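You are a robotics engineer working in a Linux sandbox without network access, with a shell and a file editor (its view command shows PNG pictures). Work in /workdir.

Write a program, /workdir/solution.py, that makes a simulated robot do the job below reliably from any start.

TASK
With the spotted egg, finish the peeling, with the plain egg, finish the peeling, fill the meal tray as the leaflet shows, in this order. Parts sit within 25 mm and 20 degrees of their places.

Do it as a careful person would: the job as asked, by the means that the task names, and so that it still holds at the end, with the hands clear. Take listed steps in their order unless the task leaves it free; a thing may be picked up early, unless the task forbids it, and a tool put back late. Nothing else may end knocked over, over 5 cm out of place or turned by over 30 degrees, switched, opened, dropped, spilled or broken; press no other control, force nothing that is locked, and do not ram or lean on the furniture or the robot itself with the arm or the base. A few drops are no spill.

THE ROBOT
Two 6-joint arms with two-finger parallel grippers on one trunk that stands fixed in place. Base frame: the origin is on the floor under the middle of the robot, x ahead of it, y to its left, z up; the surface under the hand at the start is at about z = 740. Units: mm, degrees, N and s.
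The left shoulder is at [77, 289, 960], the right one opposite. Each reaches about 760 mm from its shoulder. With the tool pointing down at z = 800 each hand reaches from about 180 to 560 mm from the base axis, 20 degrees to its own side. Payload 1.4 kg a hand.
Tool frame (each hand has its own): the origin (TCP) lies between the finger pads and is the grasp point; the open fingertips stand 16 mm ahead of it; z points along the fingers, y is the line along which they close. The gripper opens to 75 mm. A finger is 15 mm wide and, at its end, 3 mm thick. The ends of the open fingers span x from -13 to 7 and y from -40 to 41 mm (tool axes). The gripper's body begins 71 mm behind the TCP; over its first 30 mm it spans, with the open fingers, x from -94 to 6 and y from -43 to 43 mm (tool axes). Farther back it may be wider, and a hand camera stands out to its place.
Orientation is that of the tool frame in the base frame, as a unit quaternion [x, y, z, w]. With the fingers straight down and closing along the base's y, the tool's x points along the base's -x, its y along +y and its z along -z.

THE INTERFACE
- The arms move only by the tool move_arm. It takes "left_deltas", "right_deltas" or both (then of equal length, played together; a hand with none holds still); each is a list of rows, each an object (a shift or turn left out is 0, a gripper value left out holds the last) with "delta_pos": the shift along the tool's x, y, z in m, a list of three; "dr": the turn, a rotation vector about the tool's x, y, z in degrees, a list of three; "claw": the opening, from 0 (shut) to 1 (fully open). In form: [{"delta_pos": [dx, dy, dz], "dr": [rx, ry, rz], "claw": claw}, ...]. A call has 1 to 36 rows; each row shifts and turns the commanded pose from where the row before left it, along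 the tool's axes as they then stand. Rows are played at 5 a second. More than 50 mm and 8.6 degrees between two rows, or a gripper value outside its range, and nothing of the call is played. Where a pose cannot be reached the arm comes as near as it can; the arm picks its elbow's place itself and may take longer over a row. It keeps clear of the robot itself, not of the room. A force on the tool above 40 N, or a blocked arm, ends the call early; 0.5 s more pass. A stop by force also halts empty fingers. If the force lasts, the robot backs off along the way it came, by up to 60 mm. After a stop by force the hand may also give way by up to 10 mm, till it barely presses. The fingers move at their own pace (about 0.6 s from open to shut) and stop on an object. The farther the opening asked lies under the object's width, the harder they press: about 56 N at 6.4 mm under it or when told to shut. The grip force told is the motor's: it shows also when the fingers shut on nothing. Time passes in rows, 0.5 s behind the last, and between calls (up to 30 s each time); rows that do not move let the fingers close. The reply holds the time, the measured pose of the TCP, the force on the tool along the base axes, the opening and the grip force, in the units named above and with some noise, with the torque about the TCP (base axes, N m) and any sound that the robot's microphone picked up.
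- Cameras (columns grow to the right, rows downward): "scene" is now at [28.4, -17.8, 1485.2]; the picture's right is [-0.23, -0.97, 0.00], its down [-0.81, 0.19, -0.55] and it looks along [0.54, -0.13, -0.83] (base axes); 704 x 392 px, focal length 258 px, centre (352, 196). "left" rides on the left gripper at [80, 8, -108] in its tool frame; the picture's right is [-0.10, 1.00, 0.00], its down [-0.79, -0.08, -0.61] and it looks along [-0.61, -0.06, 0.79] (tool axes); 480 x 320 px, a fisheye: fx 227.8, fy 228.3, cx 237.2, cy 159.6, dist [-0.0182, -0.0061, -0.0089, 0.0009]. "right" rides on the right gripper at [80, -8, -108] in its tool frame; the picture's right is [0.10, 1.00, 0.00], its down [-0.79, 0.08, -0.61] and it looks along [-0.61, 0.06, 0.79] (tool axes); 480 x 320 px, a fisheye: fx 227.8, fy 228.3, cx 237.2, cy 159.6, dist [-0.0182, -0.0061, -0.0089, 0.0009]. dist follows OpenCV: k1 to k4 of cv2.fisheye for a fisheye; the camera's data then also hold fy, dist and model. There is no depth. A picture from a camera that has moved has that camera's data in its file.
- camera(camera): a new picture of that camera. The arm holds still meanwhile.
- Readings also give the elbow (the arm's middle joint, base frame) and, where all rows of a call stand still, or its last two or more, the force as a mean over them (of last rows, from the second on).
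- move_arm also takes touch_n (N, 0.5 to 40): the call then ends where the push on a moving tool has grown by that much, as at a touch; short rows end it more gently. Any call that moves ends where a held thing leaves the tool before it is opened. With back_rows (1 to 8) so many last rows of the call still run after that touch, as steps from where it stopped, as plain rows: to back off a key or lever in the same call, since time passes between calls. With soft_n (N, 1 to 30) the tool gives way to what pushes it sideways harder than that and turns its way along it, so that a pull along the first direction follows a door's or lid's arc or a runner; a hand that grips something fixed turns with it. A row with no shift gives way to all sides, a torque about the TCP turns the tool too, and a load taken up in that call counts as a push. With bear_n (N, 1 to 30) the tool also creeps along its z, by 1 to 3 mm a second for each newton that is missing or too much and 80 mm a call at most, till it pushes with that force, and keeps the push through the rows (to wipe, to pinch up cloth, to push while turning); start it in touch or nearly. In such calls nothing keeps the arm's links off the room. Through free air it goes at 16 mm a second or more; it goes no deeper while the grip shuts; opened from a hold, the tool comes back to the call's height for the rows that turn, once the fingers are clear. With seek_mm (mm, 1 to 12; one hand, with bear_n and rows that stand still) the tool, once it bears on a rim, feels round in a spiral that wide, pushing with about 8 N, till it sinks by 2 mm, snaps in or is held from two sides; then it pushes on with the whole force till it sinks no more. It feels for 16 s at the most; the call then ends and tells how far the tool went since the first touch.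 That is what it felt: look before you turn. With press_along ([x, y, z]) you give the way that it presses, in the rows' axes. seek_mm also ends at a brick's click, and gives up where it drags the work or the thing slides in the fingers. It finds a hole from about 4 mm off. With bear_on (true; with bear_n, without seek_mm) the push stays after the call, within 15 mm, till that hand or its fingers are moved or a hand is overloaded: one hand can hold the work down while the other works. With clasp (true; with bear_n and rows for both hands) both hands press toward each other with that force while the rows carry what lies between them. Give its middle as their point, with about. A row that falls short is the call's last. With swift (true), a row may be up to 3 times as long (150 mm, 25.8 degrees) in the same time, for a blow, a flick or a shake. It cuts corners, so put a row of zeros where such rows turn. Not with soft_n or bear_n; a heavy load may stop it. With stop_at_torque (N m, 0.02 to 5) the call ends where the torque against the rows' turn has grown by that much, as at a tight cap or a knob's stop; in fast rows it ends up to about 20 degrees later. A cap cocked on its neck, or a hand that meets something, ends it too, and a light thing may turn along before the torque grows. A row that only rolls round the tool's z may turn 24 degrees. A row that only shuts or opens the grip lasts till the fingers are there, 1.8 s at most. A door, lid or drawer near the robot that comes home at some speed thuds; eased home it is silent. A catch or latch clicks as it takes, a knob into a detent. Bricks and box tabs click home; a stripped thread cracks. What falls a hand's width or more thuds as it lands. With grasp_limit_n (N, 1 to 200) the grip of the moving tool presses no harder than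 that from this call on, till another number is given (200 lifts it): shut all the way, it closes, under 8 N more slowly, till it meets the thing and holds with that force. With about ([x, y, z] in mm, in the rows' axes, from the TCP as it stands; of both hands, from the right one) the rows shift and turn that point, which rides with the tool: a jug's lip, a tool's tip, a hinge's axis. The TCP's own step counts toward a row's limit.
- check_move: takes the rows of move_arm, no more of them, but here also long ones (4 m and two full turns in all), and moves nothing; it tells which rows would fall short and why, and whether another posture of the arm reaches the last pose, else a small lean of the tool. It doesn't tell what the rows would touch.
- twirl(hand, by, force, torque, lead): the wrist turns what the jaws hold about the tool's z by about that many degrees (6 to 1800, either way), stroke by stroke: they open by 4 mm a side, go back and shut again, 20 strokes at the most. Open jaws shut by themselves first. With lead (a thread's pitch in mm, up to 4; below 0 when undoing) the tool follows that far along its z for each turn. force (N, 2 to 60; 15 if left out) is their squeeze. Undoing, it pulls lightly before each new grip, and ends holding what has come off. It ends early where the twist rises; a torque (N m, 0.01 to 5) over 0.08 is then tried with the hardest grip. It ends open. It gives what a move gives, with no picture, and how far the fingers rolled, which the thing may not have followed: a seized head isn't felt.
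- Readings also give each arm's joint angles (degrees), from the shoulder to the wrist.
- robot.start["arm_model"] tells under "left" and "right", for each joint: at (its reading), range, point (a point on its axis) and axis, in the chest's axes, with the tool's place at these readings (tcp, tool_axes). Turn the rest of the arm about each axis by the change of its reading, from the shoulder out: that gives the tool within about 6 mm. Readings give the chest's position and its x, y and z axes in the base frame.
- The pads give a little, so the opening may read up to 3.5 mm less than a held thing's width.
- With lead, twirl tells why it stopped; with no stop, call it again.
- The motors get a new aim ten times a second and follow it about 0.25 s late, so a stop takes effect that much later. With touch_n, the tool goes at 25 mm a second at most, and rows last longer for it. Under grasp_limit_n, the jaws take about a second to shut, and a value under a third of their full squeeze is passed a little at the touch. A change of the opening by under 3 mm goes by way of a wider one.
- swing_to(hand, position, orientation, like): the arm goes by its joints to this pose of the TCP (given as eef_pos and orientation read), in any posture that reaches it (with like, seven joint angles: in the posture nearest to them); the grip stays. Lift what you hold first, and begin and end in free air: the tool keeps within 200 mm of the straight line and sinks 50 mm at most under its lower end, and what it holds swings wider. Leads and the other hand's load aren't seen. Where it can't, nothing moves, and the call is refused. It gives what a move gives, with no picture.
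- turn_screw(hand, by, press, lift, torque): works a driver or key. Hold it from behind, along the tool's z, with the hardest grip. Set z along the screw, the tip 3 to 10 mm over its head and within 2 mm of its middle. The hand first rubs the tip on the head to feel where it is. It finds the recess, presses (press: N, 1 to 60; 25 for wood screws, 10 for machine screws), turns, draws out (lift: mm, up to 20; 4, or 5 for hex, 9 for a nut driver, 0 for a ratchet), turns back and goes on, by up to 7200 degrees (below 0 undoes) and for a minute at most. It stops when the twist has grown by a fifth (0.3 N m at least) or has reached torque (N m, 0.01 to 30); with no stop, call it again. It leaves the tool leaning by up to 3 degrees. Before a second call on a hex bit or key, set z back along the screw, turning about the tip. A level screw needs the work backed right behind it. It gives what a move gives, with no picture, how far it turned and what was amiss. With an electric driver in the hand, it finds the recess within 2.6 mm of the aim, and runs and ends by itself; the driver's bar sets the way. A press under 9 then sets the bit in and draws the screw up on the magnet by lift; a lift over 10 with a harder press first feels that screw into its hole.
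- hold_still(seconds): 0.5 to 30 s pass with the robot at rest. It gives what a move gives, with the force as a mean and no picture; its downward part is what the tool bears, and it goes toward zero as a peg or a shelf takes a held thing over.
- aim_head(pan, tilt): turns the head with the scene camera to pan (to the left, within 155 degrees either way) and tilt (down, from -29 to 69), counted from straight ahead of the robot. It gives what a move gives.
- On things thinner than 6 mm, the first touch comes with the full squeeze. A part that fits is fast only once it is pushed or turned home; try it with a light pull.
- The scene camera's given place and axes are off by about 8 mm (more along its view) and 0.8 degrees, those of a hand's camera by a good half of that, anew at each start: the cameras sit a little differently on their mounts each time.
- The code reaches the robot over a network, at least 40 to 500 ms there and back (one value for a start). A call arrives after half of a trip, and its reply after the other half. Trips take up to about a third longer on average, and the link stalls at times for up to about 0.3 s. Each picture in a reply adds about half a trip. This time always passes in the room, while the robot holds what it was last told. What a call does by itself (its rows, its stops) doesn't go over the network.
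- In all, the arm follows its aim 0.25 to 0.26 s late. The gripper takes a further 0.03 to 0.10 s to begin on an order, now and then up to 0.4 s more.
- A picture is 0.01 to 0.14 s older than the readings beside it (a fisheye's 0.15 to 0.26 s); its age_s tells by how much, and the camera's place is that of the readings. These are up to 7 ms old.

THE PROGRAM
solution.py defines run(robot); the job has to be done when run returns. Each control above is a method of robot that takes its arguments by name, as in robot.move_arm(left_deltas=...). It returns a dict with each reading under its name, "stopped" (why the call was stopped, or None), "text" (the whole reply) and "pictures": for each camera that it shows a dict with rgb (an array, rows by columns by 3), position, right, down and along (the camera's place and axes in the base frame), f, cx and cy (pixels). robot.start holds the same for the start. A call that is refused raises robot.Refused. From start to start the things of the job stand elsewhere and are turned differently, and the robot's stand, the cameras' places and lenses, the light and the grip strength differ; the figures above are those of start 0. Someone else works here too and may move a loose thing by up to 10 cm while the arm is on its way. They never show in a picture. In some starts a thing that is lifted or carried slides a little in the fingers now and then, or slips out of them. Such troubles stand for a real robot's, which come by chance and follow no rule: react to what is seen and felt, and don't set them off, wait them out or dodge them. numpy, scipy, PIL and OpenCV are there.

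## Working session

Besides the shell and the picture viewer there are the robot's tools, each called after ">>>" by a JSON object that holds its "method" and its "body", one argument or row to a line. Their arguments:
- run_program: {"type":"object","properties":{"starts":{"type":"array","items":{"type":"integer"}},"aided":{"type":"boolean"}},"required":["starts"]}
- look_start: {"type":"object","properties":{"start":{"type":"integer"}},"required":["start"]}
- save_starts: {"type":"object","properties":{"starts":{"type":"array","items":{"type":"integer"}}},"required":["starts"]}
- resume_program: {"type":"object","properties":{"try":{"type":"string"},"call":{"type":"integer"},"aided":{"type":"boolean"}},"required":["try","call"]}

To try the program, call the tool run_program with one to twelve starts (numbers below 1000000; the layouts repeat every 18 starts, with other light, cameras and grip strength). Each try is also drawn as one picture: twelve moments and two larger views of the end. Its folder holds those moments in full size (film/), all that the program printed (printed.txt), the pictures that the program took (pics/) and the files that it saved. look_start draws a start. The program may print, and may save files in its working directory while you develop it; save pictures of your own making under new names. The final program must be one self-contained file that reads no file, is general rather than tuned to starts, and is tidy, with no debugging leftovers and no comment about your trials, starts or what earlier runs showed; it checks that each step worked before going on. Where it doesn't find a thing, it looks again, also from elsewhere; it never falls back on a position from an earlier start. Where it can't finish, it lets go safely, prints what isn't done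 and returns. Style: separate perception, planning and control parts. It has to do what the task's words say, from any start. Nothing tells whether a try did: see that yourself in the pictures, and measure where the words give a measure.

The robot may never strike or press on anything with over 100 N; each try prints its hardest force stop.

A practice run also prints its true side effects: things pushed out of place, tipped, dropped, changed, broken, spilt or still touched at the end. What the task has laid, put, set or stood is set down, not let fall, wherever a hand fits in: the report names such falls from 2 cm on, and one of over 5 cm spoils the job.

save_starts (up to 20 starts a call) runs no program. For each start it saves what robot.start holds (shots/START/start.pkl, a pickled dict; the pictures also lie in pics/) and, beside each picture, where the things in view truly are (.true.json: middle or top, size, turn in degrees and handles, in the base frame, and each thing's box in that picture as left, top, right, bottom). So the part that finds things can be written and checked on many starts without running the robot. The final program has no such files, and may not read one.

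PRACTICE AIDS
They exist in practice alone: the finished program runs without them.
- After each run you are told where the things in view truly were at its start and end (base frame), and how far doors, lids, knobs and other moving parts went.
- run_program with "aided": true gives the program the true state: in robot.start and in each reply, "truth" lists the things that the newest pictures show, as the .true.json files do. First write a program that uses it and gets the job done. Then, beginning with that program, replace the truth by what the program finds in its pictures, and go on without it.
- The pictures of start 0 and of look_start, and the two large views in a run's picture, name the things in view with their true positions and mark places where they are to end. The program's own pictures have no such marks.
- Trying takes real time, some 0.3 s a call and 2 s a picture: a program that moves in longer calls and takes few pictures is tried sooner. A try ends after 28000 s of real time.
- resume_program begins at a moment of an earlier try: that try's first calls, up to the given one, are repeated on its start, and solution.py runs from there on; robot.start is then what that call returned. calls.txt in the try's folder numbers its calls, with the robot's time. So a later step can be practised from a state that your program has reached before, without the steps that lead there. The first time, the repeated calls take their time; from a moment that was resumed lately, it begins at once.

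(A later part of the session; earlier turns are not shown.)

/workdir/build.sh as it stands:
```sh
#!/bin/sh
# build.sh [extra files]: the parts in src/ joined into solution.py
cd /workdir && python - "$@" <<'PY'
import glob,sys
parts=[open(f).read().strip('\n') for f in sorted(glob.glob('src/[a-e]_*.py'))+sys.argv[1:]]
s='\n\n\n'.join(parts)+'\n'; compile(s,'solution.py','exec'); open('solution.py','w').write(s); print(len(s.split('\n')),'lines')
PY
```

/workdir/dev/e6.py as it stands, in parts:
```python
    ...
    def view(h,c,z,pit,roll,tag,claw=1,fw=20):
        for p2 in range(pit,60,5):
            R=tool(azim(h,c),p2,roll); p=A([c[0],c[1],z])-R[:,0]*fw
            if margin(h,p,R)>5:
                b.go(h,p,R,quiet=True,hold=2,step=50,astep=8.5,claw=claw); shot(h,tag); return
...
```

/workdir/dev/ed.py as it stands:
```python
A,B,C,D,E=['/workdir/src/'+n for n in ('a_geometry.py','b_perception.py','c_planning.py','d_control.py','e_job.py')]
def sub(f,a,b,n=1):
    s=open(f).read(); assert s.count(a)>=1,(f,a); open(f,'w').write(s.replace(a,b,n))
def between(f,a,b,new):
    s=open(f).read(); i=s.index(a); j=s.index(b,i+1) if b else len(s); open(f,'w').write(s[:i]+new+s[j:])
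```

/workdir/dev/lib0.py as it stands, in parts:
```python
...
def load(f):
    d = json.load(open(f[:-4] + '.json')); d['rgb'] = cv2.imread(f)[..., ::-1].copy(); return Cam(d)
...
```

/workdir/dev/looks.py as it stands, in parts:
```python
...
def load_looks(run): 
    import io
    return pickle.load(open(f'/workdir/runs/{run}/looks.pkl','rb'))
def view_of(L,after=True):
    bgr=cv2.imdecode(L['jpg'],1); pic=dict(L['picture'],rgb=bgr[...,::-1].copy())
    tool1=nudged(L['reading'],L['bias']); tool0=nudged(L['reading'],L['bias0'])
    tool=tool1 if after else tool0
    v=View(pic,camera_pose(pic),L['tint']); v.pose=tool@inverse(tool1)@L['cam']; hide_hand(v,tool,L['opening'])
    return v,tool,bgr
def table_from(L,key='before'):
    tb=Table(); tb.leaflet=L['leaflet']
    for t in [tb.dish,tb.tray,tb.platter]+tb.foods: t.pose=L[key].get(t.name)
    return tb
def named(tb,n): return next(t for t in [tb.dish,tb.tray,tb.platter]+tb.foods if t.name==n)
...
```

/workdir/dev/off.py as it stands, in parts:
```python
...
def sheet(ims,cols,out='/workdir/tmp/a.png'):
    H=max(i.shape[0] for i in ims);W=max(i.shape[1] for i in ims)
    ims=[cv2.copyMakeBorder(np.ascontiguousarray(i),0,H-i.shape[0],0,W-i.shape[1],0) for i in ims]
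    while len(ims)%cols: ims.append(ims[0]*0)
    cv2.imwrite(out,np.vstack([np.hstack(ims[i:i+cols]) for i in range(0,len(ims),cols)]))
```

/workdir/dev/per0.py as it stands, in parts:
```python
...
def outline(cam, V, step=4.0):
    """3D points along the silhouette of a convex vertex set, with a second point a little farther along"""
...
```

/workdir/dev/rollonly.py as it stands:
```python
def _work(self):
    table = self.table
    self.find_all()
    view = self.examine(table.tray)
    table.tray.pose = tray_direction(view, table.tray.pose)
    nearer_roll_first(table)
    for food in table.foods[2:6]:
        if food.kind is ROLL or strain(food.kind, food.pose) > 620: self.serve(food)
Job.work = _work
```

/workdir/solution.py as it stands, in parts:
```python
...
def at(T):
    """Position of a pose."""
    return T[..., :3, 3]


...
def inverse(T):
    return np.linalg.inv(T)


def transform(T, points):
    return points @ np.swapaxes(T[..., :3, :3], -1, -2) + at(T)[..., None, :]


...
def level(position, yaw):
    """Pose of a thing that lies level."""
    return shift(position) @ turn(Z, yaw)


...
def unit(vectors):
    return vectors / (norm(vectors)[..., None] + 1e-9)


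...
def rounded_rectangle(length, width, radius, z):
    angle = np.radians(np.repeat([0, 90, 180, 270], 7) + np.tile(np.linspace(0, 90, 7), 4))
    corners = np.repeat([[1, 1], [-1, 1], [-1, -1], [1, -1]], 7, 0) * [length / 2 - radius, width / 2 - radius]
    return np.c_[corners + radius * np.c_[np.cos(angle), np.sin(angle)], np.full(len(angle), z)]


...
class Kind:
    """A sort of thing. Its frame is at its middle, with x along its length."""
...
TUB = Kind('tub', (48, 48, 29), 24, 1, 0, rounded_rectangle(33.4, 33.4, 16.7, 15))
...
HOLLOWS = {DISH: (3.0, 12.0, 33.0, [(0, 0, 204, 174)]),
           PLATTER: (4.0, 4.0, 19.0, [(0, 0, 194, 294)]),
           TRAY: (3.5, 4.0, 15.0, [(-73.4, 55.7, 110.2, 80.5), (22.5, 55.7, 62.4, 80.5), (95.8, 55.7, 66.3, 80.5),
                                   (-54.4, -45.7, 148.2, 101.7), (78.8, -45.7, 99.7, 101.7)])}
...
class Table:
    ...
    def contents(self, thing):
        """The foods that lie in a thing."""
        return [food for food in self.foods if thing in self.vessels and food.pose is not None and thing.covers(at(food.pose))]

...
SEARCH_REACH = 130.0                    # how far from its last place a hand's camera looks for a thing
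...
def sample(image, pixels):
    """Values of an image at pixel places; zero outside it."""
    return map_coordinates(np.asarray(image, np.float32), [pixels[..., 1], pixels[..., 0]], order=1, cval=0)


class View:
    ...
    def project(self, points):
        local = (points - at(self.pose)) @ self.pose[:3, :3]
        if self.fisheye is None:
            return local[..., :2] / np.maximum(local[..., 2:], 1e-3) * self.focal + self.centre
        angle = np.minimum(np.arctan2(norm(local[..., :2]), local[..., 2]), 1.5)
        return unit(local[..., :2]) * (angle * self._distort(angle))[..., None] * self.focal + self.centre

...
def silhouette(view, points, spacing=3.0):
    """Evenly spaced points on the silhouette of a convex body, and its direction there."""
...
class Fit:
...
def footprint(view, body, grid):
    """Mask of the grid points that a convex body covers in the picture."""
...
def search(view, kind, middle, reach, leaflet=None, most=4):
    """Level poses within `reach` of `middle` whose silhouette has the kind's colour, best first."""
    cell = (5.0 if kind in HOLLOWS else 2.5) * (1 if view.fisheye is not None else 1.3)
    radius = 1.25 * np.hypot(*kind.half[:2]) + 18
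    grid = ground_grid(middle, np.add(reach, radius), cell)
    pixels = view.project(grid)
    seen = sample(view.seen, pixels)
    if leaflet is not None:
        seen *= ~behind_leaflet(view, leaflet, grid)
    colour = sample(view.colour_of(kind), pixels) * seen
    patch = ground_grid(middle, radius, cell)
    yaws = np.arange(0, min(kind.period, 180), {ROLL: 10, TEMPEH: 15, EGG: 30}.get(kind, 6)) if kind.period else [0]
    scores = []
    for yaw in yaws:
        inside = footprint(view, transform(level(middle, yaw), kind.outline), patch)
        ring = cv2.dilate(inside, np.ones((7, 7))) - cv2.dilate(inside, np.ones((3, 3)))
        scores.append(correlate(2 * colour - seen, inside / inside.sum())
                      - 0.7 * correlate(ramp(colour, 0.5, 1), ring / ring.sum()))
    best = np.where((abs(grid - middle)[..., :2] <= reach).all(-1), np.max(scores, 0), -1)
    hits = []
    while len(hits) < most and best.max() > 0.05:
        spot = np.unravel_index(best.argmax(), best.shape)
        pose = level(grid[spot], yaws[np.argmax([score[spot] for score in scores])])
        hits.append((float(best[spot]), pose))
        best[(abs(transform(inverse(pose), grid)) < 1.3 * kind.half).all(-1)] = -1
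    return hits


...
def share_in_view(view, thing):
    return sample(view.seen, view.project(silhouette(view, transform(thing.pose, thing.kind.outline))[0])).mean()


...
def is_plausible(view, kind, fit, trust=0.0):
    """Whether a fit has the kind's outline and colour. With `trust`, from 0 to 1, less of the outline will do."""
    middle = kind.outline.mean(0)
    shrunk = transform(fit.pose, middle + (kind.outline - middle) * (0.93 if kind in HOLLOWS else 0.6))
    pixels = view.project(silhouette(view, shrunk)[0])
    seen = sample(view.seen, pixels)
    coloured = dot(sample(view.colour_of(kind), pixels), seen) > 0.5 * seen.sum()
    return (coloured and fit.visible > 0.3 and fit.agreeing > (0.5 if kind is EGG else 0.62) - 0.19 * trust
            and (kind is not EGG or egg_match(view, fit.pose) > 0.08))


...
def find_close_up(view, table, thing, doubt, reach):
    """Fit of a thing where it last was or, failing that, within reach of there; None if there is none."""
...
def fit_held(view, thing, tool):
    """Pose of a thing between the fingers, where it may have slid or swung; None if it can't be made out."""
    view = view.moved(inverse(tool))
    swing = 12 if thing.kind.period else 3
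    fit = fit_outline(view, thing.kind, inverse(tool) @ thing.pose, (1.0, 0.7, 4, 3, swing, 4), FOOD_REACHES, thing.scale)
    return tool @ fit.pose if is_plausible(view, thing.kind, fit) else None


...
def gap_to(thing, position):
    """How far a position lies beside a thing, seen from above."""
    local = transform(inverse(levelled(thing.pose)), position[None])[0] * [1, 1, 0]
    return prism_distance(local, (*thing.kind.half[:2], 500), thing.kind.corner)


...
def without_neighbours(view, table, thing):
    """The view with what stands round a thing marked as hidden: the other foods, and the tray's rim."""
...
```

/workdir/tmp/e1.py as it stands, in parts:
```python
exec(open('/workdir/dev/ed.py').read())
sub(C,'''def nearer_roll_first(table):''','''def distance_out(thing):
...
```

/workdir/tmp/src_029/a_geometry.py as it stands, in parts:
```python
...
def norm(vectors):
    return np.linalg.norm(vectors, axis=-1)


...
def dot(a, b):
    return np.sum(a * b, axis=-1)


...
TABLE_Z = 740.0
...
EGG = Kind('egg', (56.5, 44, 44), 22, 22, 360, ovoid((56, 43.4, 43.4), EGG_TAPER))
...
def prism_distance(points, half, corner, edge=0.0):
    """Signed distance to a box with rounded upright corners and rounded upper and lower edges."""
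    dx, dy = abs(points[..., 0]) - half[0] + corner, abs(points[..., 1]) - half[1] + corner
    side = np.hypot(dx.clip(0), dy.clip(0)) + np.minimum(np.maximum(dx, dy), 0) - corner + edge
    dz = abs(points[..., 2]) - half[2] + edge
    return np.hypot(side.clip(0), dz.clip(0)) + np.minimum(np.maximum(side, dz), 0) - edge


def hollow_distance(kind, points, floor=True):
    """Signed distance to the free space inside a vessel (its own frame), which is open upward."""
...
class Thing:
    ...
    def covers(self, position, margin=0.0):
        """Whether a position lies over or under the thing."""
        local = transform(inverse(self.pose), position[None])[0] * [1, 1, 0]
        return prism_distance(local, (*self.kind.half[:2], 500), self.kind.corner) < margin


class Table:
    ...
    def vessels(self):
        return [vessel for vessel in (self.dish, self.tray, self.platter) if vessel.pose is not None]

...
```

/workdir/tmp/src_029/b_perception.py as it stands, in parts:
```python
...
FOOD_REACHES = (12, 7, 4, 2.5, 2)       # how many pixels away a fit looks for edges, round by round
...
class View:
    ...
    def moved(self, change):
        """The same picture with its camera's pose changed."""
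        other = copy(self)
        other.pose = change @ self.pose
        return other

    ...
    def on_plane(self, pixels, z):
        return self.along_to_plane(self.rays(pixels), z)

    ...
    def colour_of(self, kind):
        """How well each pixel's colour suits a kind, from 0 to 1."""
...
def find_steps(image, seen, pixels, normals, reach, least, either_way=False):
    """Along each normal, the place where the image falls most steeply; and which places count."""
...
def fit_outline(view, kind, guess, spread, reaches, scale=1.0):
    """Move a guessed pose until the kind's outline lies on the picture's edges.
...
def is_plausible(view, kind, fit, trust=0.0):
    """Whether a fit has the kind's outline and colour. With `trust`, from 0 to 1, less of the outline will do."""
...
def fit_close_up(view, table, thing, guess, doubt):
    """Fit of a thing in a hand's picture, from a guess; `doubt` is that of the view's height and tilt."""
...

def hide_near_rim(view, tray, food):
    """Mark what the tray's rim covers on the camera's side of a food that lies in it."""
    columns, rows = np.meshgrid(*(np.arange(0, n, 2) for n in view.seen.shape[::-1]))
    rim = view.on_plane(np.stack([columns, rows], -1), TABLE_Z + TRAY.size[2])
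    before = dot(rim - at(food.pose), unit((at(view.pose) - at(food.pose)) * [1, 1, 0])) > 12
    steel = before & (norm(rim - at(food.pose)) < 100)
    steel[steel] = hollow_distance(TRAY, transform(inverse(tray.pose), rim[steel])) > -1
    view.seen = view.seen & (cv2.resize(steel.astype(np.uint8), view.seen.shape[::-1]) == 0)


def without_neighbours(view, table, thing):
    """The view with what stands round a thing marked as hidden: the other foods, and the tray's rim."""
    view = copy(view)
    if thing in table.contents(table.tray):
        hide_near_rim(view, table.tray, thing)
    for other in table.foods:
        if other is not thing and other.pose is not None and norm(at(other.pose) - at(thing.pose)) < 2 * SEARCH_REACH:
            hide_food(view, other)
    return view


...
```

View /workdir/tmp/a.png

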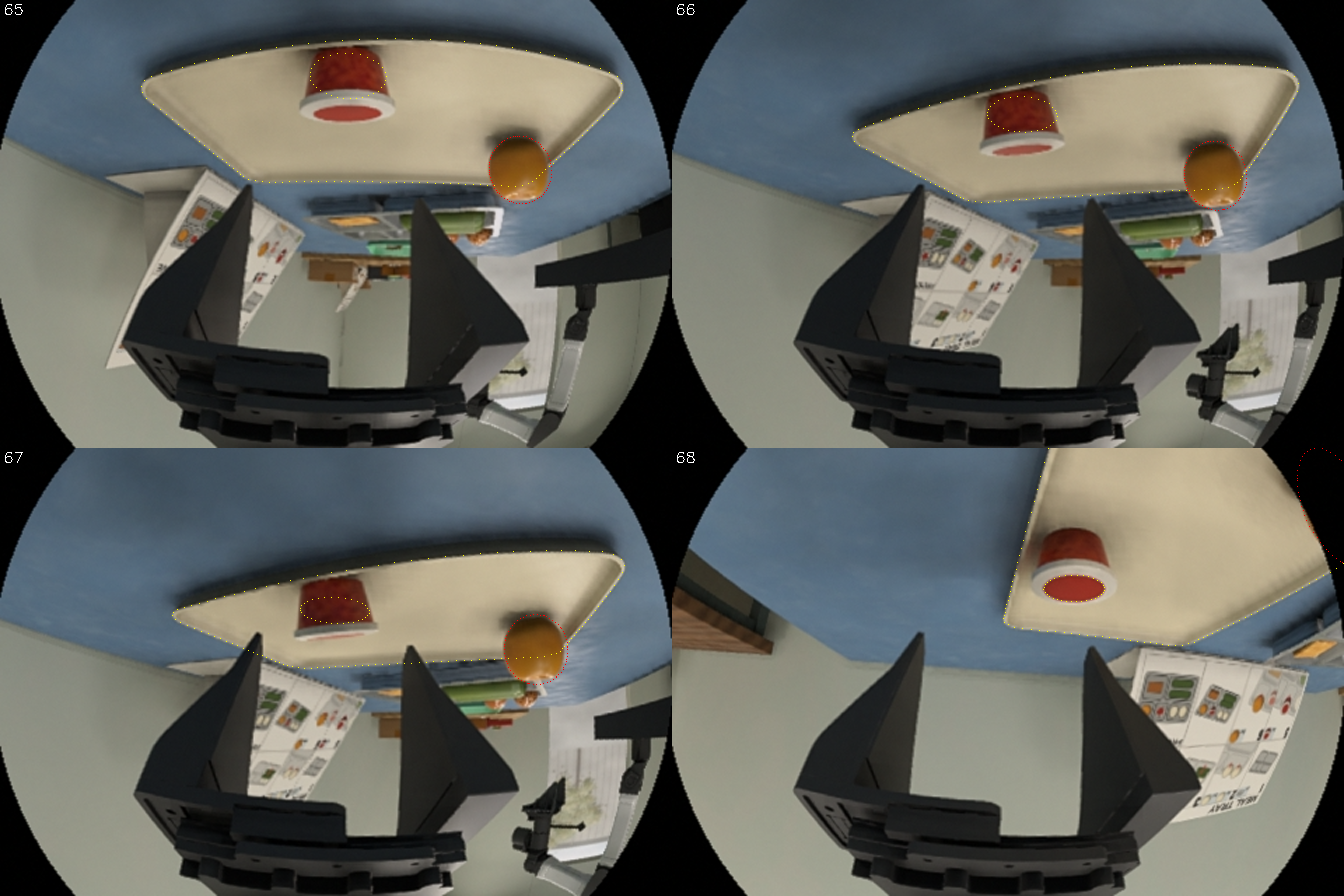

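```bash
cd /workdir && grep -n "TUB" src/a_geometry.py src/b_perception.py; sed -n '/^class Kind/,/^class Thing/p' src/a_geometry.py; sed -n '1,/^def fit_outline/p' src/b_perception.py
```

```text
src/a_geometry.py:237:TUB = Kind('tub', (48, 48, 29), 24, 1, 0, rounded_rectangle(33.4, 33.4, 16.7, 15))
src/a_geometry.py:261:        ('tempeh', TEMPEH, 78.8, -45.7, 0.0), ('tub', TUB, 22.5, 55.7, 0.0),
src/b_perception.py:120:        if kind is TUB:
src/b_perception.py:513:    return thing.kind is not TUB or unit(transform(tool, CAMERA_IN_TOOL[None])[0] - at(thing.pose))[2] > 0.45
src/b_perception.py:610:    body = food.kind.outline if food.kind is not TUB else np.vstack(
src/b_perception.py:726:                  for kinds in ((ROLL,), (TUB,), (EGG, TEMPEH, TANGERINE)))):
class Kind:
    """A sort of thing. Its frame is at its middle, with x along its length."""
    name: str
    size: tuple
    corner: float           # radius of its corners, seen from above
    edge: float             # radius of its upper and lower edges
    period: float           # turn about the vertical after which it looks the same; 0 if round
    outline: np.ndarray     # points whose silhouette has the kind's colour

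    @property
    def half(self):
        return np.array(self.size, float) / 2


EGG_TAPER = 0.12
EGG = Kind('egg', (56.5, 44, 44), 22, 22, 360, ovoid((56, 43.4, 43.4), EGG_TAPER))
ROLL = Kind('roll', (118, 37, 35), 17.5, 17.5, 180,
            revolved([-58, -56, -52, -47, -41, 41, 47, 52, 56, 58], [7, 11, 15, 17.2, 18, 18, 17.2, 15, 11, 7]) * [1, 0.98, 1.05])
TEMPEH = Kind('tempeh', (68, 44, 19), 4, 2, 180,
              np.vstack([rounded_rectangle(69 - cut, 45 - cut, 6, z)
                         for cut, z in ((4, -9.5), (0, -7), (0, 6), (4, 8.5))]))
TUB = Kind('tub', (48, 48, 29), 24, 1, 0, rounded_rectangle(33.4, 33.4, 16.7, 15))
TANGERINE = Kind('tangerine', (52, 52, 46), 26, 23, 0, ovoid((54, 54, 54)))
DISH = Kind('dish', (210, 180, 30), 36, 0, 180,
            np.vstack([rounded_rectangle(210, 180, 36, 15), rounded_rectangle(186, 156, 25, -15)]))
PLATTER = Kind('platter', (200, 300, 14), 22, 0, 180, rounded_rectangle(200, 300, 22, 7))
TRAY = Kind('tray', (280, 216, 26), 18, 0, 360, rounded_rectangle(280, 216, 18, 13))

# The hollows of each vessel: floor thickness, how far the walls slope in, corner radius,
# and for each hollow its middle x, middle y, length and width at the rim.
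HOLLOWS = {DISH: (3.0, 12.0, 33.0, [(0, 0, 204, 174)]),
           PLATTER: (4.0, 4.0, 19.0, [(0, 0, 194, 294)]),
           TRAY: (3.5, 4.0, 15.0, [(-73.4, 55.7, 110.2, 80.5), (22.5, 55.7, 62.4, 80.5), (95.8, 55.7, 66.3, 80.5),
                                   (-54.4, -45.7, 148.2, 101.7), (78.8, -45.7, 99.7, 101.7)])}

# A grid just above the dish's floor (its own frame), on which loose shell is mapped.
FLOOR_CELL = 2.0
DISH_FLOOR = ground_grid((HOLLOWS[DISH][0] + 3 - DISH.half[2]) * Z, DISH.half[:2] - 12, FLOOR_CELL)

# The leaflet's frame is at the middle of its lower edge, with x pointing behind it.
LEAFLET_WIDTH, LEAFLET_LENGTH, LEAFLET_LEAN = 420.0, 297.0, 27.0

# What the leaflet shows, in its order: thing, kind, x, y and yaw in the tray's frame.
MEAL = (('spotted egg', EGG, -98.0, 55.7, 90.0), ('plain egg', EGG, -48.8, 55.7, 90.0),
        ('first roll', ROLL, -54.4, -22.7, 0.0), ('second roll', ROLL, -54.4, -68.7, 0.0),
        ('tempeh', TEMPEH, 78.8, -45.7, 0.0), ('tub', TUB, 22.5, 55.7, 0.0),
        ('tangerine', TANGERINE, 95.8, 55.7, 0.0))

# An egg's x points to its pointed end and its z to the patch that is already peeled.
# The shell that is left is in four pieces: opposite the patch, on the blunt end, and on both flanks.
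UNDERSIDE, CAP, FLANKS = 'underside', 'blunt end', 'flanks'

# The edge of that shell: degrees round from the patch, and degrees from the pointed end.
SHELL_EDGE = np.array([[-180, 52], [-92, 43], [-55, 48], [-42, 58], [-30, 72], [-38, 103], [-20, 113], [-4, 121],
                       [18, 106], [35, 102], [38, 64], [78, 53], [180, 52]], float)


def on_egg(around, from_tip):
    """Points on an egg (its own frame) and its normals there."""
    around, from_tip = np.radians(around), np.radians(from_tip)
    sphere = np.stack([np.cos(from_tip), np.sin(from_tip) * np.sin(around), np.sin(from_tip) * np.cos(around)], -1)
    return sphere * EGG.half * (1 - EGG_TAPER * sphere[:, :1] * [0, 1, 1]), unit(sphere / EGG.half)


def is_bare(points):
    """Which points on an egg (its own frame) had no shell to begin with."""
    around = np.degrees(np.arctan2(points[:, 1], points[:, 2]))
    from_tip = np.degrees(np.arccos(np.clip(points[:, 0] / EGG.half[0], -1, 1)))
    return from_tip < np.interp(around, np.sort(SHELL_EDGE[:, 0]), SHELL_EDGE[:, 1])


def prism_distance(points, half, corner, edge=0.0):
    """Signed distance to a box with rounded upright corners and rounded upper and lower edges."""
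    dx, dy = abs(points[..., 0]) - half[0] + corner, abs(points[..., 1]) - half[1] + corner
    side = np.hypot(dx.clip(0), dy.clip(0)) + np.minimum(np.maximum(dx, dy), 0) - corner + edge
    dz = abs(points[..., 2]) - half[2] + edge
    return np.hypot(side.clip(0), dz.clip(0)) + np.minimum(np.maximum(side, dz), 0) - edge


def hollow_distance(kind, points, floor=True):
    """Signed distance to the free space inside a vessel (its own frame), which is open upward."""
    thickness, slope, corner, hollows = HOLLOWS[kind]
    inset = slope * ramp(points[..., 2], kind.half[2], thickness - kind.half[2])
    middle_z = thickness - kind.half[2] + 500 if floor else 0
    return np.min([prism_distance(points - [x, y, middle_z], (length / 2 - inset, width / 2 - inset, 500), corner - inset)
                   for x, y, length, width in hollows], 0)


@dataclass(eq=False)
class Thing:

# ======================================================================
# Perception
# ======================================================================

TABLE_TINT = np.array([-0.20, 0.21])    # log(red / green), log(blue / green) where steel is neutral
WORK_AREA = np.array([[200.0, -680.0], [920.0, 520.0]])
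SEARCH_REACH = 130.0                    # how far from its last place a hand's camera looks for a thing
FOOD_REACHES = (12, 7, 4, 2.5, 2)       # how many pixels away a fit looks for edges, round by round
VESSEL_REACHES = (20, *FOOD_REACHES)


def camera_pose(picture):
    u, _, vt = np.linalg.svd(np.array([picture['right'], picture['down'], picture['along']], float).T)
    T = shift(picture['position'])
    T[:3, :3] = u @ vt
    return T


def sample(image, pixels):
    """Values of an image at pixel places; zero outside it."""
    return map_coordinates(np.asarray(image, np.float32), [pixels[..., 1], pixels[..., 0]], order=1, cval=0)


class View:
    """One picture with its camera's model and its colours."""

    def __init__(self, picture, pose, tint=TABLE_TINT):
        self.rgb = np.asarray(picture['rgb'])[..., :3]
        self.pose = pose
        self.focal = np.array([picture['f'], picture.get('fy', picture['f'])], float)
        self.centre = np.array([picture['cx'], picture['cy']], float)
        self.fisheye = np.array(picture['dist'], float) if picture.get('model') == 'fisheye' else None
        smooth = cv2.GaussianBlur(self.rgb.astype(np.float32), (0, 0), 0.6)
        self.brightness = smooth.max(-1)
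        self.log_brightness = np.log(self.brightness + 6)
        logs = np.log(smooth + 6)
        self.log_red = logs[..., 0]
        ratios = logs[..., [0, 2]] - logs[..., [1]]
        self.tint = self._table_tint(ratios, tint)
        self.red, self.blue = np.moveaxis(ratios - self.tint + TABLE_TINT, -1, 0)
        black = (self.brightness < 12) | ((self.brightness < 50) & (np.hypot(self.red, self.blue) < 0.14))
        self.seen = cv2.dilate(black.astype(np.uint8), np.ones((3, 3))) == 0

    def _table_tint(self, ratios, fallback):
        """The table's colour in this picture, which gives the white balance."""
        rows, columns = (grid.astype(int) for grid in combinations(*(np.arange(0, n, 4) for n in ratios.shape[:2])))
        pixels = np.c_[columns, rows]
        ground = self.on_plane(pixels, TABLE_Z)[:, :2]
        usable = ((ground > WORK_AREA[0]) & (ground < WORK_AREA[1])).all(1) & (self.brightness[rows, columns] > 40)
        colours = ratios[rows, columns][usable]
        blueness = colours[:, 1] - colours[:, 0]
        blueness[colours[:, 1] < -0.04] = 0
        if np.sum(blueness > 0.18) < 120:
            return fallback
        return np.median(colours[blueness > np.percentile(blueness[blueness > 0.18], 80) - 0.06], 0)

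    def moved(self, change):
        """The same picture with its camera's pose changed."""
        other = copy(self)
        other.pose = change @ self.pose
        return other

    def _distort(self, angle):
        return 1 + np.polyval(np.r_[self.fisheye[::-1], 0], angle ** 2)

    def project(self, points):
        local = (points - at(self.pose)) @ self.pose[:3, :3]
        if self.fisheye is None:
            return local[..., :2] / np.maximum(local[..., 2:], 1e-3) * self.focal + self.centre
        angle = np.minimum(np.arctan2(norm(local[..., :2]), local[..., 2]), 1.5)
        return unit(local[..., :2]) * (angle * self._distort(angle))[..., None] * self.focal + self.centre

    def rays(self, pixels):
        plane = (pixels - self.centre) / self.focal
        if self.fisheye is None:
            local = unit(np.concatenate([plane, np.ones_like(plane[..., :1])], -1))
        else:
            angle = norm(plane)
            for _ in range(6):
                angle = norm(plane) / self._distort(angle)
            local = np.concatenate([unit(plane) * np.sin(angle)[..., None], np.cos(angle)[..., None]], -1)
        return local @ self.pose[:3, :3].T

    def along_to_plane(self, directions, z):
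        return at(self.pose) + directions * (z - at(self.pose)[2]) / np.minimum(directions[..., 2:], -1e-3)

    def on_plane(self, pixels, z):
        return self.along_to_plane(self.rays(pixels), z)

    def hide(self, points, margin=2):
        """Mark what lies behind a convex body as not seen."""
        mask = np.zeros(self.seen.shape, np.uint8)
        cv2.fillPoly(mask, [np.round(self.project(silhouette(self, points)[0])).astype(np.int32)], 1)
        self.seen = self.seen & (cv2.dilate(mask, np.ones((2 * margin + 1,) * 2)) == 0)

    @cached_property
    def orange(self):
        """Egg shell, tempeh and tangerine, with spots and glints filled in."""
        orange = (ramp(self.red - self.blue, 0.2, 0.55) * ramp(self.red, 0.02, 0.16)
                  * ramp(self.red + self.blue, 0.5, 0.3))
        return cv2.morphologyEx(orange, cv2.MORPH_CLOSE, np.ones((3, 3))) if self.fisheye is not None else orange

    @cached_property
    def pale(self):
        """Egg white, the inside of loose shell, steel and paper."""
        return ramp(self.red, -0.3, -0.08) * ramp(self.blue, 0.14, 0.06) * (1 - self.orange)

    def colour_of(self, kind):
        """How well each pixel's colour suits a kind, from 0 to 1."""
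        red, blue = self.red, self.blue
        if kind is TRAY:
            return ramp(np.hypot(red, blue), 0.27, 0.05)
        if kind is PLATTER:
            return ramp(np.hypot(red - 0.07, blue + 0.13), 0.27, 0.05)
        if kind is DISH:
            return ramp(red + blue, -0.05, -0.45) * ramp(red - blue, 0.2, 0.05)
        if kind is ROLL:
            return ramp(red + blue, -0.08, -0.5) * ramp(red, 0.14, 0.02) * ramp(red - blue, -0.05, 0.15)
        if kind is TUB:
            return ramp(red + blue, 0.08, 0.7)
        if kind is EGG:
            return self.orange + 0.5 * self.pale
        return self.orange


# ---------------------------------------------------------------- outlines

def silhouette(view, points, spacing=3.0):
    """Evenly spaced points on the silhouette of a convex body, and its direction there."""
    offsets = points - at(view.pose)
    ahead = unit(unit(offsets).mean(0))
    across = unit(np.cross(ahead, np.eye(3)[np.argmin(abs(ahead))]))
    flat = np.c_[offsets @ across, offsets @ np.cross(ahead, across)] / np.maximum(offsets @ ahead, 1.0)[:, None]
    hull = cv2.convexHull((flat * 1000).astype(np.float32), returnPoints=False)[:, 0]
    return along_loop(points[hull], spacing)


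def along_loop(corners, spacing):
    loop = np.vstack([corners, corners[:1]])
    run = np.r_[0, np.cumsum(norm(np.diff(loop, axis=0)))]
    stations = np.linspace(0, run[-1], max(24, int(run[-1] / spacing)), endpoint=False)

    def point(where):
        return np.stack([np.interp(where % run[-1], run, column) for column in loop.T], -1)

    return point(stations), unit(point(stations + 1.5) - point(stations - 1.5))


def image_normals(view, points, directions, inside):
    """Pixels of points on an edge, and the unit normals there that lead away from `inside`."""
    pixels = view.project(points)
    tangents = unit(view.project(points + directions) - pixels)
    normals = np.c_[tangents[:, 1], -tangents[:, 0]]
    away = pixels - view.project(points + 2 * unit(inside - points))
    return pixels, normals * np.where(dot(normals, away) < 0, -1, 1)[:, None]


def find_steps(image, seen, pixels, normals, reach, least, either_way=False):
    """Along each normal, the place where the image falls most steeply; and which places count."""
    offsets = np.arange(-reach - 2.5, reach + 2.6, 0.5)
    line = pixels[:, None] + normals[:, None] * offsets[:, None]
    kernel = np.array([1, 2, 2, 2, 0, -2, -2, -2, -1]) / 7
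    window = np.lib.stride_tricks.sliding_window_view
    fall = window(sample(image, line), len(kernel), axis=1) @ kernel
    fall = abs(fall) if either_way else fall
    fall[~window(sample(seen, line) > 0.99, len(kernel), axis=1).all(-1)] = np.nan
    offsets = offsets[4:-4]
    peak = np.nan_to_num(fall * (1 - 0.3 * (offsets / reach) ** 2)).argmax(1).clip(1, len(offsets) - 2)
    before, top, after = (fall[np.arange(len(pixels)), peak + k] for k in (-1, 0, 1))
    found = (top > least) & (top > 0.95 * before) & (top > 0.95 * after)
    fine = np.nan_to_num(0.25 * (before - after) / np.minimum(before - 2 * top + after, -1e-6)).clip(-0.5, 0.5)
    return pixels + normals * (offsets[peak] + fine)[:, None], found


def tray_seams():
    """Points, directions and middles of the edges of the tray's compartments (its own frame)."""
    _, _, corner, hollows = HOLLOWS[TRAY]
    loops = [rounded_rectangle(length, width, corner, TRAY.half[2]) + [x, y, 0] for x, y, length, width in hollows]
    seams = [(*along_loop(loop, 8.0), loop.mean(0)) for loop in loops]
    return np.concatenate([np.broadcast_arrays(*seam) for seam in seams], 1)


TRAY_SEAMS = tray_seams()


def seams_in_view(view, pose):
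    """Points on the tray's seams, their pixels and the normals there."""
    points, directions, middles = TRAY_SEAMS
    points = transform(pose, points)
    return points, *image_normals(view, points, transform(attitude(pose), directions), transform(pose, middles))


def in_sight(view, pixels, normals):
    return np.minimum(sample(view.seen, pixels - 3 * normals), sample(view.seen, pixels + 3 * normals)) > 0.99


def outline_edges(view, kind, pose, reach):
    """Points on a thing's outline, the picture's edges near them, the normals there,
    which edges were found, and how surely each should show."""
    body = transform(pose, kind.outline)
    points, directions = silhouette(view, body, max(2.5, kind.size[0] / 55))
    pixels, normals = image_normals(view, points, directions, body.mean(0))
    visible = in_sight(view, pixels, normals)
    if kind is not EGG:
        edges, found = find_steps(view.colour_of(kind), view.seen, pixels, normals, reach, 0.15)
        return points, edges, normals, found, visible
    edges, found = find_steps(view.orange, view.seen, pixels, normals, reach, 0.3)
    bare = is_bare(transform(inverse(pose), points))
    white_edges, white_found = find_steps(view.log_red, view.seen, pixels, normals, min(reach, 5), 0.12)
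    edges[bare], found[bare] = white_edges[bare], white_found[bare]
    return points, edges, normals, found, visible * np.where(bare & ~found, 0.3, 1)


def inner_edges(view, kind, pose, reach):
    """Like outline_edges, for the edges within the outline: the tray's seams and the edge of an egg's shell."""
    if kind is TRAY and reach <= 4:
        points, pixels, normals = seams_in_view(view, pose)
        edges, found = find_steps(view.log_brightness, view.seen, pixels, normals, reach, 0.06, True)
        yield points[found], edges[found], normals[found]
    if kind is EGG:
        corners = SHELL_EDGE * [0.7, 1]
        run = np.r_[0, np.cumsum(norm(np.diff(corners, axis=0)))]
        around, from_tip = (np.interp(np.arange(0, run[-1], 4), run, column) for column in SHELL_EDGE.T)
        points, outward = on_egg(around, from_tip)
        points, outward = transform(pose, points), transform(attitude(pose), outward)
        directions = unit(np.gradient(points, axis=0))
        pixels, normals = image_normals(view, points, directions, points + np.cross(outward, directions))
        edges, found = find_steps(view.orange, view.seen, pixels, normals, reach, 0.3, True)
        found &= dot(outward, unit(at(view.pose) - points)) > 0.35
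        yield points[found], edges[found], normals[found]


@dataclass
class Fit:
    pose: np.ndarray
    agreeing: float     # share of the visible outline that lies on an edge
    visible: float      # share of the outline that is visible


def fit_outline(view, kind, guess, spread, reaches, scale=1.0):
```

```bash
cd /workdir && cat dev/off.py; cat > tmp/e2.py <<'EOF'
exec(open('/workdir/dev/ed.py').read())
sub(A,'''TANGERINE = Kind(''','''TUB_FROM_SIDE = np.vstack([TUB.outline, rounded_rectangle(42, 42, 21, 10), rounded_rectangle(36, 36, 18, -14.5)])
TANGERINE = Kind(''')
sub(B,'''def outline_edges(view, kind, pose, reach):''','''def outline_of(view, kind, pose):
    """Points whose silhouette has a thing's colour. The tub has that on its label and, from the side, on its wall."""
    if kind is TUB:
        to_camera = unit(transform(inverse(pose), at(view.pose)[None]))
        wall = transform(pose, 19 * unit(to_camera * [1, 1, 0]) - 5 * Z)
        if to_camera[0, 2] < 0.65 and sample(view.seen, view.project(wall))[0] > 0.5:
            return transform(pose, TUB_FROM_SIDE)
    return transform(pose, kind.outline)


def outline_edges(view, kind, pose, reach):''')
sub(B,'''    body = transform(pose, kind.outline)
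    points, directions = silhouette''','''    body = outline_of(view, kind, pose)
    points, directions = silhouette''')
sub(B,'''footprint(view, transform(level(middle, yaw), kind.outline), patch)''','''footprint(view, outline_of(view, kind, level(middle, yaw)), patch)''')
sub(B,'''silhouette(view, transform(thing.pose, thing.kind.outline))[0])).mean()''','''silhouette(view, outline_of(view, thing.kind, thing.pose))[0])).mean()''')
sub(B,'''    middle = kind.outline.mean(0)
    shrunk = transform(fit.pose, middle + (kind.outline - middle) * (0.93 if kind in HOLLOWS else 0.6))
''','''    body = outline_of(view, kind, fit.pose)
    shrunk = body.mean(0) + (body - body.mean(0)) * (0.93 if kind in HOLLOWS else 0.6)
''')
EOF
cp solution.py tmp/sol_old.py; python tmp/e2.py && ./build.sh dev/trace.py dev/rollonly.py
cat > dev/tubbench.py <<'EOF'
import sys
exec(open('/workdir/dev/looks.py').read())
import glob
out={}
for d in sorted(glob.glob('/workdir/runs/02[3-9]_*'))+sorted(glob.glob('/workdir/runs/03*')):
    run=d.split('/')[-1]
    try: Ls=load_looks(run)
    except Exception: continue
    for i,L in enumerate(Ls[:150]):
        p=L['before'].get('tub')
        if p is None or not L['truth']: continue
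        tr=[t for t in L['truth'] if 'tub' in t['name']]
        if not tr: continue
        v,tool,bgr=view_of(L); tb=table_from(L,'after'); t=named(tb,'tub')
        if L['held']=='tub':
            t.pose=tool@L['hold0']; pose=fit_held(v,t,tool); q=None if pose is None else Fit(pose,1,1)
        elif 'tub' in L['wanted'] or gap_to(t,at(tool))<60:
            t.pose=p; q=find_close_up(without_neighbours(v,tb,t),tb,t,(1,1),SEARCH_REACH)
        else: continue
        el=unit(at(v.pose)-np.array(tr[0]['centre']))[2]
        out[run,i]=(L['held']=='tub','tub' in L['wanted'],t in tb.contents(tb.tray),el,None if q is None else at(q.pose)-tr[0]['centre'],q and q.agreeing)
pickle.dump(out,open('/workdir/tmp/tub_%s.pkl'%sys.argv[1],'wb'))
EOF
```

```text
# offline helpers
import pickle,json,glob,sys,time
for _f in sorted(glob.glob('/workdir/src/[a-e]_*.py')): exec(compile(open(_f).read(),_f,'exec'))
np.set_printoptions(precision=1,suppress=True,linewidth=170)
KIND={'spotted egg':EGG,'plain egg':EGG,'steel meal tray':TRAY,'rice cake roll':ROLL,'fried tempeh':TEMPEH,'chilli sauce tub':TUB,'tangerine':TANGERINE,'green peeling dish':DISH,'serving platter':PLATTER}
def readpose(r,h):
    T=shift(r[h+'_eef_pos']); T[:3,:3]=Rotation.from_quat(r[h+'_orientation']).as_matrix(); return T
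def truepose(t): return level(np.array(t['centre'],float),t['yaw'])
def draw(im,view,kind,pose,col=(0,255,255),k=1):
    for q in view.project(silhouette(view,transform(pose,kind.outline),3 if kind.size[0]<150 else 8)[0]):
        cv2.circle(im,tuple(np.round((q+.5)*k-.5).astype(int)),0 if k<2 else 1,col,-1)
def sheet(ims,cols,out='/workdir/tmp/a.png'):
    H=max(i.shape[0] for i in ims);W=max(i.shape[1] for i in ims)
    ims=[cv2.copyMakeBorder(np.ascontiguousarray(i),0,H-i.shape[0],0,W-i.shape[1],0) for i in ims]
    while len(ims)%cols: ims.append(ims[0]*0)
    cv2.imwrite(out,np.vstack([np.hstack(ims[i:i+cols]) for i in range(0,len(ims),cols)]))
2563 lines
```

```bash
cd /workdir && cat > tmp/cmp_tub.py <<'EOF'
import pickle,numpy as np,sys
np.set_printoptions(precision=0,suppress=True)
a,b=[pickle.load(open(f'/workdir/tmp/tub_{n}.pkl','rb')) for n in sys.argv[1:3]]
for name,sel in (('held',lambda r:r[0]),('tray',lambda r:not r[0] and r[2]),('free',lambda r:not r[0] and not r[2])):
  for nm2,s2 in(('flat',lambda r:r[3]<.65),('steep',lambda r:r[3]>=.65)):
    ks=[k for k in a if sel(a[k]) and s2(a[k])]
    print(name,nm2,len(ks),*['missing %d (wanted %d) err p50/p90/max %s'%(sum(d[k][4] is None for k in ks),sum(d[k][4] is None and d[k][1] for k in ks),np.percentile([np.linalg.norm(d[k][4][:2]) for k in ks if d[k][4] is not None]or[0],[50,90,100])) for d in (a,b)],sep=' | ')
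for k in a:
    x,y=a[k][4],b[k][4]
    if (y is None and (a[k][1] or a[k][0] and x is not None)) or x is not None and y is not None and np.linalg.norm(x-y)>4: print(k,a[k][:3],'%.2f'%a[k][3],x,y,a[k][5] and round(a[k][5],2),b[k][5] and round(b[k][5],2))
EOF
(python dev/tubbench.py new &
sed 's#/workdir/src/#/workdir/tmp/src_029/#' dev/off.py > tmp/off_old.py; sed 's#dev/off.py#tmp/off_old.py#' dev/looks.py > tmp/looks_old.py; sed 's#dev/looks.py#tmp/looks_old.py#' dev/tubbench.py > tmp/tubbench_old.py; python tmp/tubbench_old.py old; wait); python tmp/cmp_tub.py old new
```

```text
held | flat | 16 | missing 12 (wanted 0) err p50/p90/max [2. 3. 3.] | missing 11 (wanted 0) err p50/p90/max [3. 4. 4.]
held | steep | 6 | missing 0 (wanted 0) err p50/p90/max [6. 8. 9.] | missing 0 (wanted 0) err p50/p90/max [6. 8. 9.]
tray | flat | 29 | missing 1 (wanted 0) err p50/p90/max [ 4.  9. 12.] | missing 2 (wanted 0) err p50/p90/max [ 5.  9. 12.]
tray | steep | 90 | missing 7 (wanted 0) err p50/p90/max [ 4.  9. 18.] | missing 7 (wanted 0) err p50/p90/max [ 4.  9. 18.]
free | flat | 51 | missing 5 (wanted 4) err p50/p90/max [ 4. 10. 30.] | missing 8 (wanted 7) err p50/p90/max [ 3.  5. 13.]
free | steep | 81 | missing 3 (wanted 1) err p50/p90/max [ 3.  6. 11.] | missing 3 (wanted 1) err p50/p90/max [ 3.  6. 11.]
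('023_start13', 93) (False, True, False) 0.62 [-2.  5. -0.] None 1.0 None
('023_start13', 94) (False, True, False) 0.61 [-1.  5.  0.] None 1.0 None
('023_start13', 95) (False, True, False) 0.49 [-0.  5. -0.] None 1.0 None
('024_start8', 59) (False, True, False) 0.57 None None None None
('024_start8', 60) (False, True, False) 0.97 None None None None
('027_start13', 21) (False, True, False) 0.46 [ 6. -2.  0.] [3. 0. 1.] 1.0 0.77
('027_start13', 31) (False, True, False) 0.50 [ 5. -2.  1.] [1. 0. 2.] 1.0 0.77
('027_start13', 32) (False, True, False) 0.36 [11. -3.  0.] [4. 2. 2.] 0.93 0.8
('027_start2', 23) (False, True, False) 0.35 [5. 0. 0.] [0. 1. 1.] 1.0 0.57
('029_start24', 65) (False, True, False) 0.58 [ -4. -24.  -9.] [ 1.  2. -5.] 0.64 0.68
('029_start24', 66) (False, True, False) 0.48 [-12. -28.  -8.] None 0.5 None
('029_start24', 67) (False, True, False) 0.38 [-12. -23.  -5.] None 0.46 None
('029_start24', 68) (False, True, False) 0.51 [ 1.  1. -0.] None 1.0 None
```

```bash
cd /workdir && cat > dev/tubshow.py <<'EOF'
import sys
exec(open('/workdir/dev/looks.py').read())
ims=[]; cache={}
for a in sys.argv[2:]:
    run,i=a.split(':'); L=cache.setdefault(run,load_looks(run))[int(i)]
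    v,tool,bgr=view_of(L); tb=table_from(L,'after'); t=named(tb,'tub'); k=3
    tr=[x for x in L['truth'] if 'tub' in x['name']][0]
    if L['held']=='tub':
        v2=v.moved(inverse(tool)); q=fit_outline(v2,TUB,L['hold0'],(1.0, 0.7, 4, 3, 3, 4), FOOD_REACHES); q.pose=tool@q.pose
    else:
        v=without_neighbours(v,tb,t); q=fit_close_up(v,tb,t,level(np.array(tr['centre'],float),0),(1,1))
    im=cv2.resize(bgr,None,fx=k,fy=k,interpolation=cv2.INTER_CUBIC)
    P,E,N,F,V=outline_edges(v,TUB,q.pose,2)
    for p,e,f,vis in zip(v.project(P),E,F,V):
        cv2.circle(im,tuple(np.round((p+.5)*k-.5).astype(int)),1,(0,255,255) if f else (255,0,0) if vis else (0,0,0),-1)
    c=v.project(at(q.pose)); h=50*k
    im=cv2.copyMakeBorder(im,*[400]*4,0); x,y=(c*k+400).astype(int); im=im[y-h:y+h,x-h:x+h].copy()
    cv2.putText(im,'%s %.2f %.2f %d'%(a[2:],q.agreeing,q.visible,is_plausible(v,TUB,q,1)),(3,14),0,.45,(255,255,255),1); ims.append(im)
sheet(ims,int(sys.argv[1]))
EOF
python - <<'EOF'
import pickle
b=pickle.load(open('/workdir/tmp/tub_new.pkl','rb'))
print([('%s:%d'%k,round(v[3],2),v[4] is not None) for k,v in b.items() if v[0] and v[3]<.65])
EOF
python dev/tubshow.py 4 023_start13:93 023_start13:95 027_start13:21 027_start13:32 027_start2:23 029_start24:66 029_start24:67 029_start24:68
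```

```text
[('023_start13:96', np.float64(0.3), True), ('023_start13:97', np.float64(0.31), False), ('023_start8:85', np.float64(0.31), False), ('024_start13:50', np.float64(0.28), False), ('024_start8:64', np.float64(0.3), False), ('027_start13:33', np.float64(0.08), False), ('027_start13:37', np.float64(0.41), True), ('027_start2:24', np.float64(0.17), False), ('027_start2:28', np.float64(0.55), True), ('028_start20:71', np.float64(0.13), False), ('028_start20:75', np.float64(0.52), True), ('028_start22:62', np.float64(0.3), False), ('029_start24:71', np.float64(0.3), False), ('029_start25:81', np.float64(0.35), True), ('029_start26:62', np.float64(0.29), False), ('029_start27:63', np.float64(0.17), False)]
```

View /workdir/tmp/a.png

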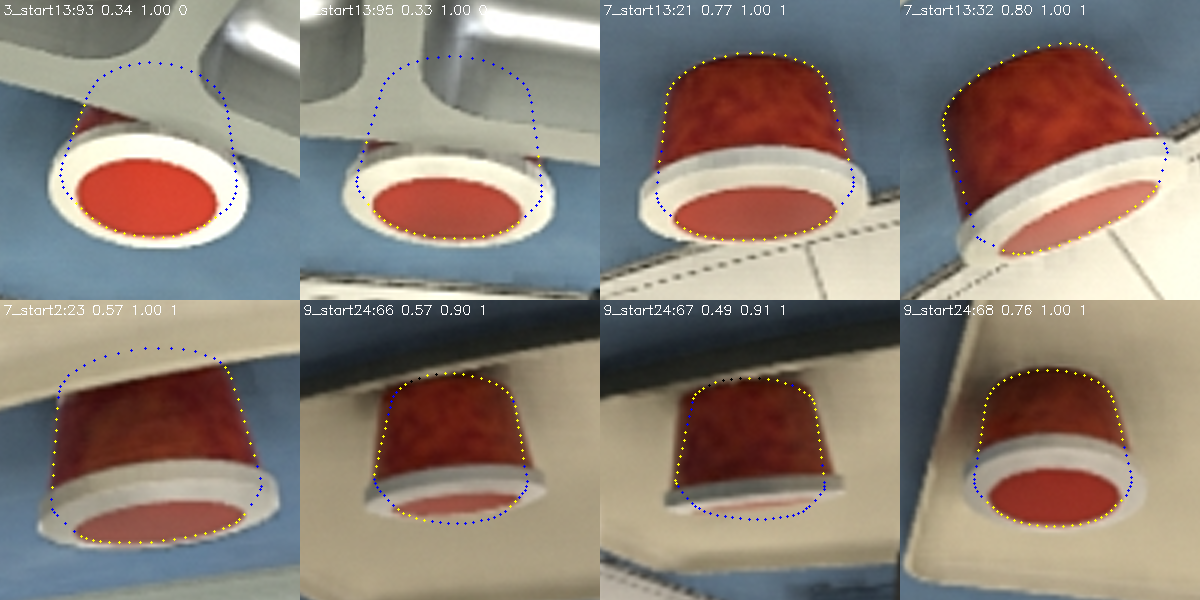

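```bash
cd /workdir && cat > tmp/e3.py <<'EOF'
exec(open('/workdir/dev/ed.py').read())
sub(B,'''    if kind is not EGG:
        edges, found = find_steps(view.colour_of(kind)''','''    if kind is TUB:
        under_lid = abs(transform(inverse(pose), points)[:, 2] - 9) < 5.5
        visible &= ~under_lid
    if kind is not EGG:
        edges, found = find_steps(view.colour_of(kind)''')
between(B,'def hide_near_rim','def without_neighbours','''def hide_near_rim(view, vessel, food):
    """Mark what a vessel covers on the camera's side of a food that lies in it or behind it."""
    columns, rows = np.meshgrid(*(np.arange(0, n, 2) for n in view.seen.shape[::-1]))
    rim = view.on_plane(np.stack([columns, rows], -1), TABLE_Z + vessel.kind.size[2])
    before = dot(rim - at(food.pose), unit((at(view.pose) - at(food.pose)) * [1, 1, 0])) > 12
    covered = before & (norm(rim - at(food.pose)) < 100)
    local = transform(inverse(vessel.pose), rim[covered])
    if vessel.covers(at(food.pose)):
        covered[covered] = hollow_distance(vessel.kind, local) > -1
    else:
        covered[covered] = prism_distance(local, vessel.kind.half, vessel.kind.corner) < 1
    view.seen = view.seen & (cv2.resize(covered.astype(np.uint8), view.seen.shape[::-1]) == 0)


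''')
sub(B,'''    """The view with what stands round a thing marked as hidden: the other foods, and the tray's rim."""
    view = copy(view)
    if thing in table.contents(table.tray):
        hide_near_rim(view, table.tray, thing)
''','''    """The view with what stands round a thing marked as hidden: the other foods, and the rims of vessels."""
    view = copy(view)
    for vessel in (table.tray, table.platter):
        if thing.kind not in HOLLOWS and vessel.pose is not None and gap_to(vessel, at(thing.pose)) < 70:
            hide_near_rim(view, vessel, thing)
''')
EOF
python tmp/e3.py; sed -n '/^def hide_near_rim/,/^def is_telling/p' src/b_perception.py | grep -c "def "; sed -n '/^class Thing/,$p' src/a_geometry.py; python dev/tubbench.py new; python tmp/cmp_tub.py old new; python dev/tubshow.py 4 023_start13:93 023_start13:95 027_start2:23 029_start24:66 023_start13:97 027_start13:33 029_start24:71 029_start27:63
```

```text
3
class Thing:
    name: str
    kind: Kind
    pose: np.ndarray = None
    peeled: bool = False
    certainty: float = 0.0      # weight of the views that an egg's attitude rests on

    @property
    def scale(self):
        return 0.96 if self.peeled else 1.0

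    def distance(self, points, floor=True):
        """Signed distance from points to the thing's surface; of a vessel, with or without its floor."""
        local = transform(inverse(self.pose), points)
        outside = prism_distance(local, self.kind.half, self.kind.corner, self.kind.edge)
        if self.kind in HOLLOWS:
            near = outside < 40
            outside[near] = np.maximum(outside[near], -hollow_distance(self.kind, local[near], floor))
        return outside

    def covers(self, position, margin=0.0):
        """Whether a position lies over or under the thing."""
        local = transform(inverse(self.pose), position[None])[0] * [1, 1, 0]
        return prism_distance(local, (*self.kind.half[:2], 500), self.kind.corner) < margin


class Table:
    """What stands on the table, as last seen."""

    def __init__(self):
        self.dish, self.tray, self.platter = (Thing(kind.name, kind) for kind in (DISH, TRAY, PLATTER))
        self.foods = [Thing(name, kind) for name, kind, *_ in MEAL]
        self.everything = [self.dish, self.tray, self.platter, *self.foods]
        self.leaflet = None
        self.litter = np.zeros(DISH_FLOOR.shape[:2])    # 1 where loose shell was last seen on the dish's floor

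    @property
    def vessels(self):
        return [vessel for vessel in (self.dish, self.tray, self.platter) if vessel.pose is not None]

    @property
    def things(self):
        return [thing for thing in self.everything if thing.pose is not None]

    @property
    def eggs(self):
        return [food for food in self.foods if food.kind is EGG]

    def contents(self, thing):
        """The foods that lie in a thing."""
        return [food for food in self.foods if thing in self.vessels and food.pose is not None and thing.covers(at(food.pose))]

    def at_rest(self, kind, position):
        """The position with the height that a thing of this kind has when it lies there."""
        floors = [HOLLOWS[v.kind][0] for v in self.vessels if kind not in HOLLOWS and v.covers(position)]
        return np.r_[position[:2], TABLE_Z + max(floors, default=0) + kind.half[2]]
held | flat | 16 | missing 12 (wanted 0) err p50/p90/max [2. 3. 3.] | missing 9 (wanted 0) err p50/p90/max [ 4.  9. 10.]
held | steep | 6 | missing 0 (wanted 0) err p50/p90/max [6. 8. 9.] | missing 0 (wanted 0) err p50/p90/max [6. 8. 9.]
tray | flat | 29 | missing 1 (wanted 0) err p50/p90/max [ 4.  9. 12.] | missing 1 (wanted 0) err p50/p90/max [ 5.  9. 12.]
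tray | steep | 90 | missing 7 (wanted 0) err p50/p90/max [ 4.  9. 18.] | missing 7 (wanted 0) err p50/p90/max [ 4.  9. 18.]
free | flat | 51 | missing 5 (wanted 4) err p50/p90/max [ 4. 10. 30.] | missing 4 (wanted 3) err p50/p90/max [ 3.  5. 30.]
free | steep | 81 | missing 3 (wanted 1) err p50/p90/max [ 3.  6. 11.] | missing 3 (wanted 1) err p50/p90/max [ 3.  6. 11.]
('024_start8', 59) (False, True, False) 0.57 None None None None
('024_start8', 60) (False, True, False) 0.97 None None None None
('027_start13', 21) (False, True, False) 0.46 [ 6. -2.  0.] [3. 0. 1.] 1.0 1.0
('027_start13', 31) (False, True, False) 0.50 [ 5. -2.  1.] [1. 0. 2.] 1.0 1.0
('027_start13', 32) (False, True, False) 0.36 [11. -3.  0.] [4. 2. 2.] 0.93 1.0
('027_start2', 23) (False, True, False) 0.35 [5. 0. 0.] [-0.  1.  1.] 1.0 1.0
('029_start24', 65) (False, True, False) 0.58 [ -4. -24.  -9.] [ 1.  2. -5.] 0.64 1.0
('029_start24', 67) (False, True, False) 0.38 [-12. -23.  -5.] None 0.46 None
('029_start24', 68) (False, True, False) 0.51 [ 1.  1. -0.] None 1.0 None
```

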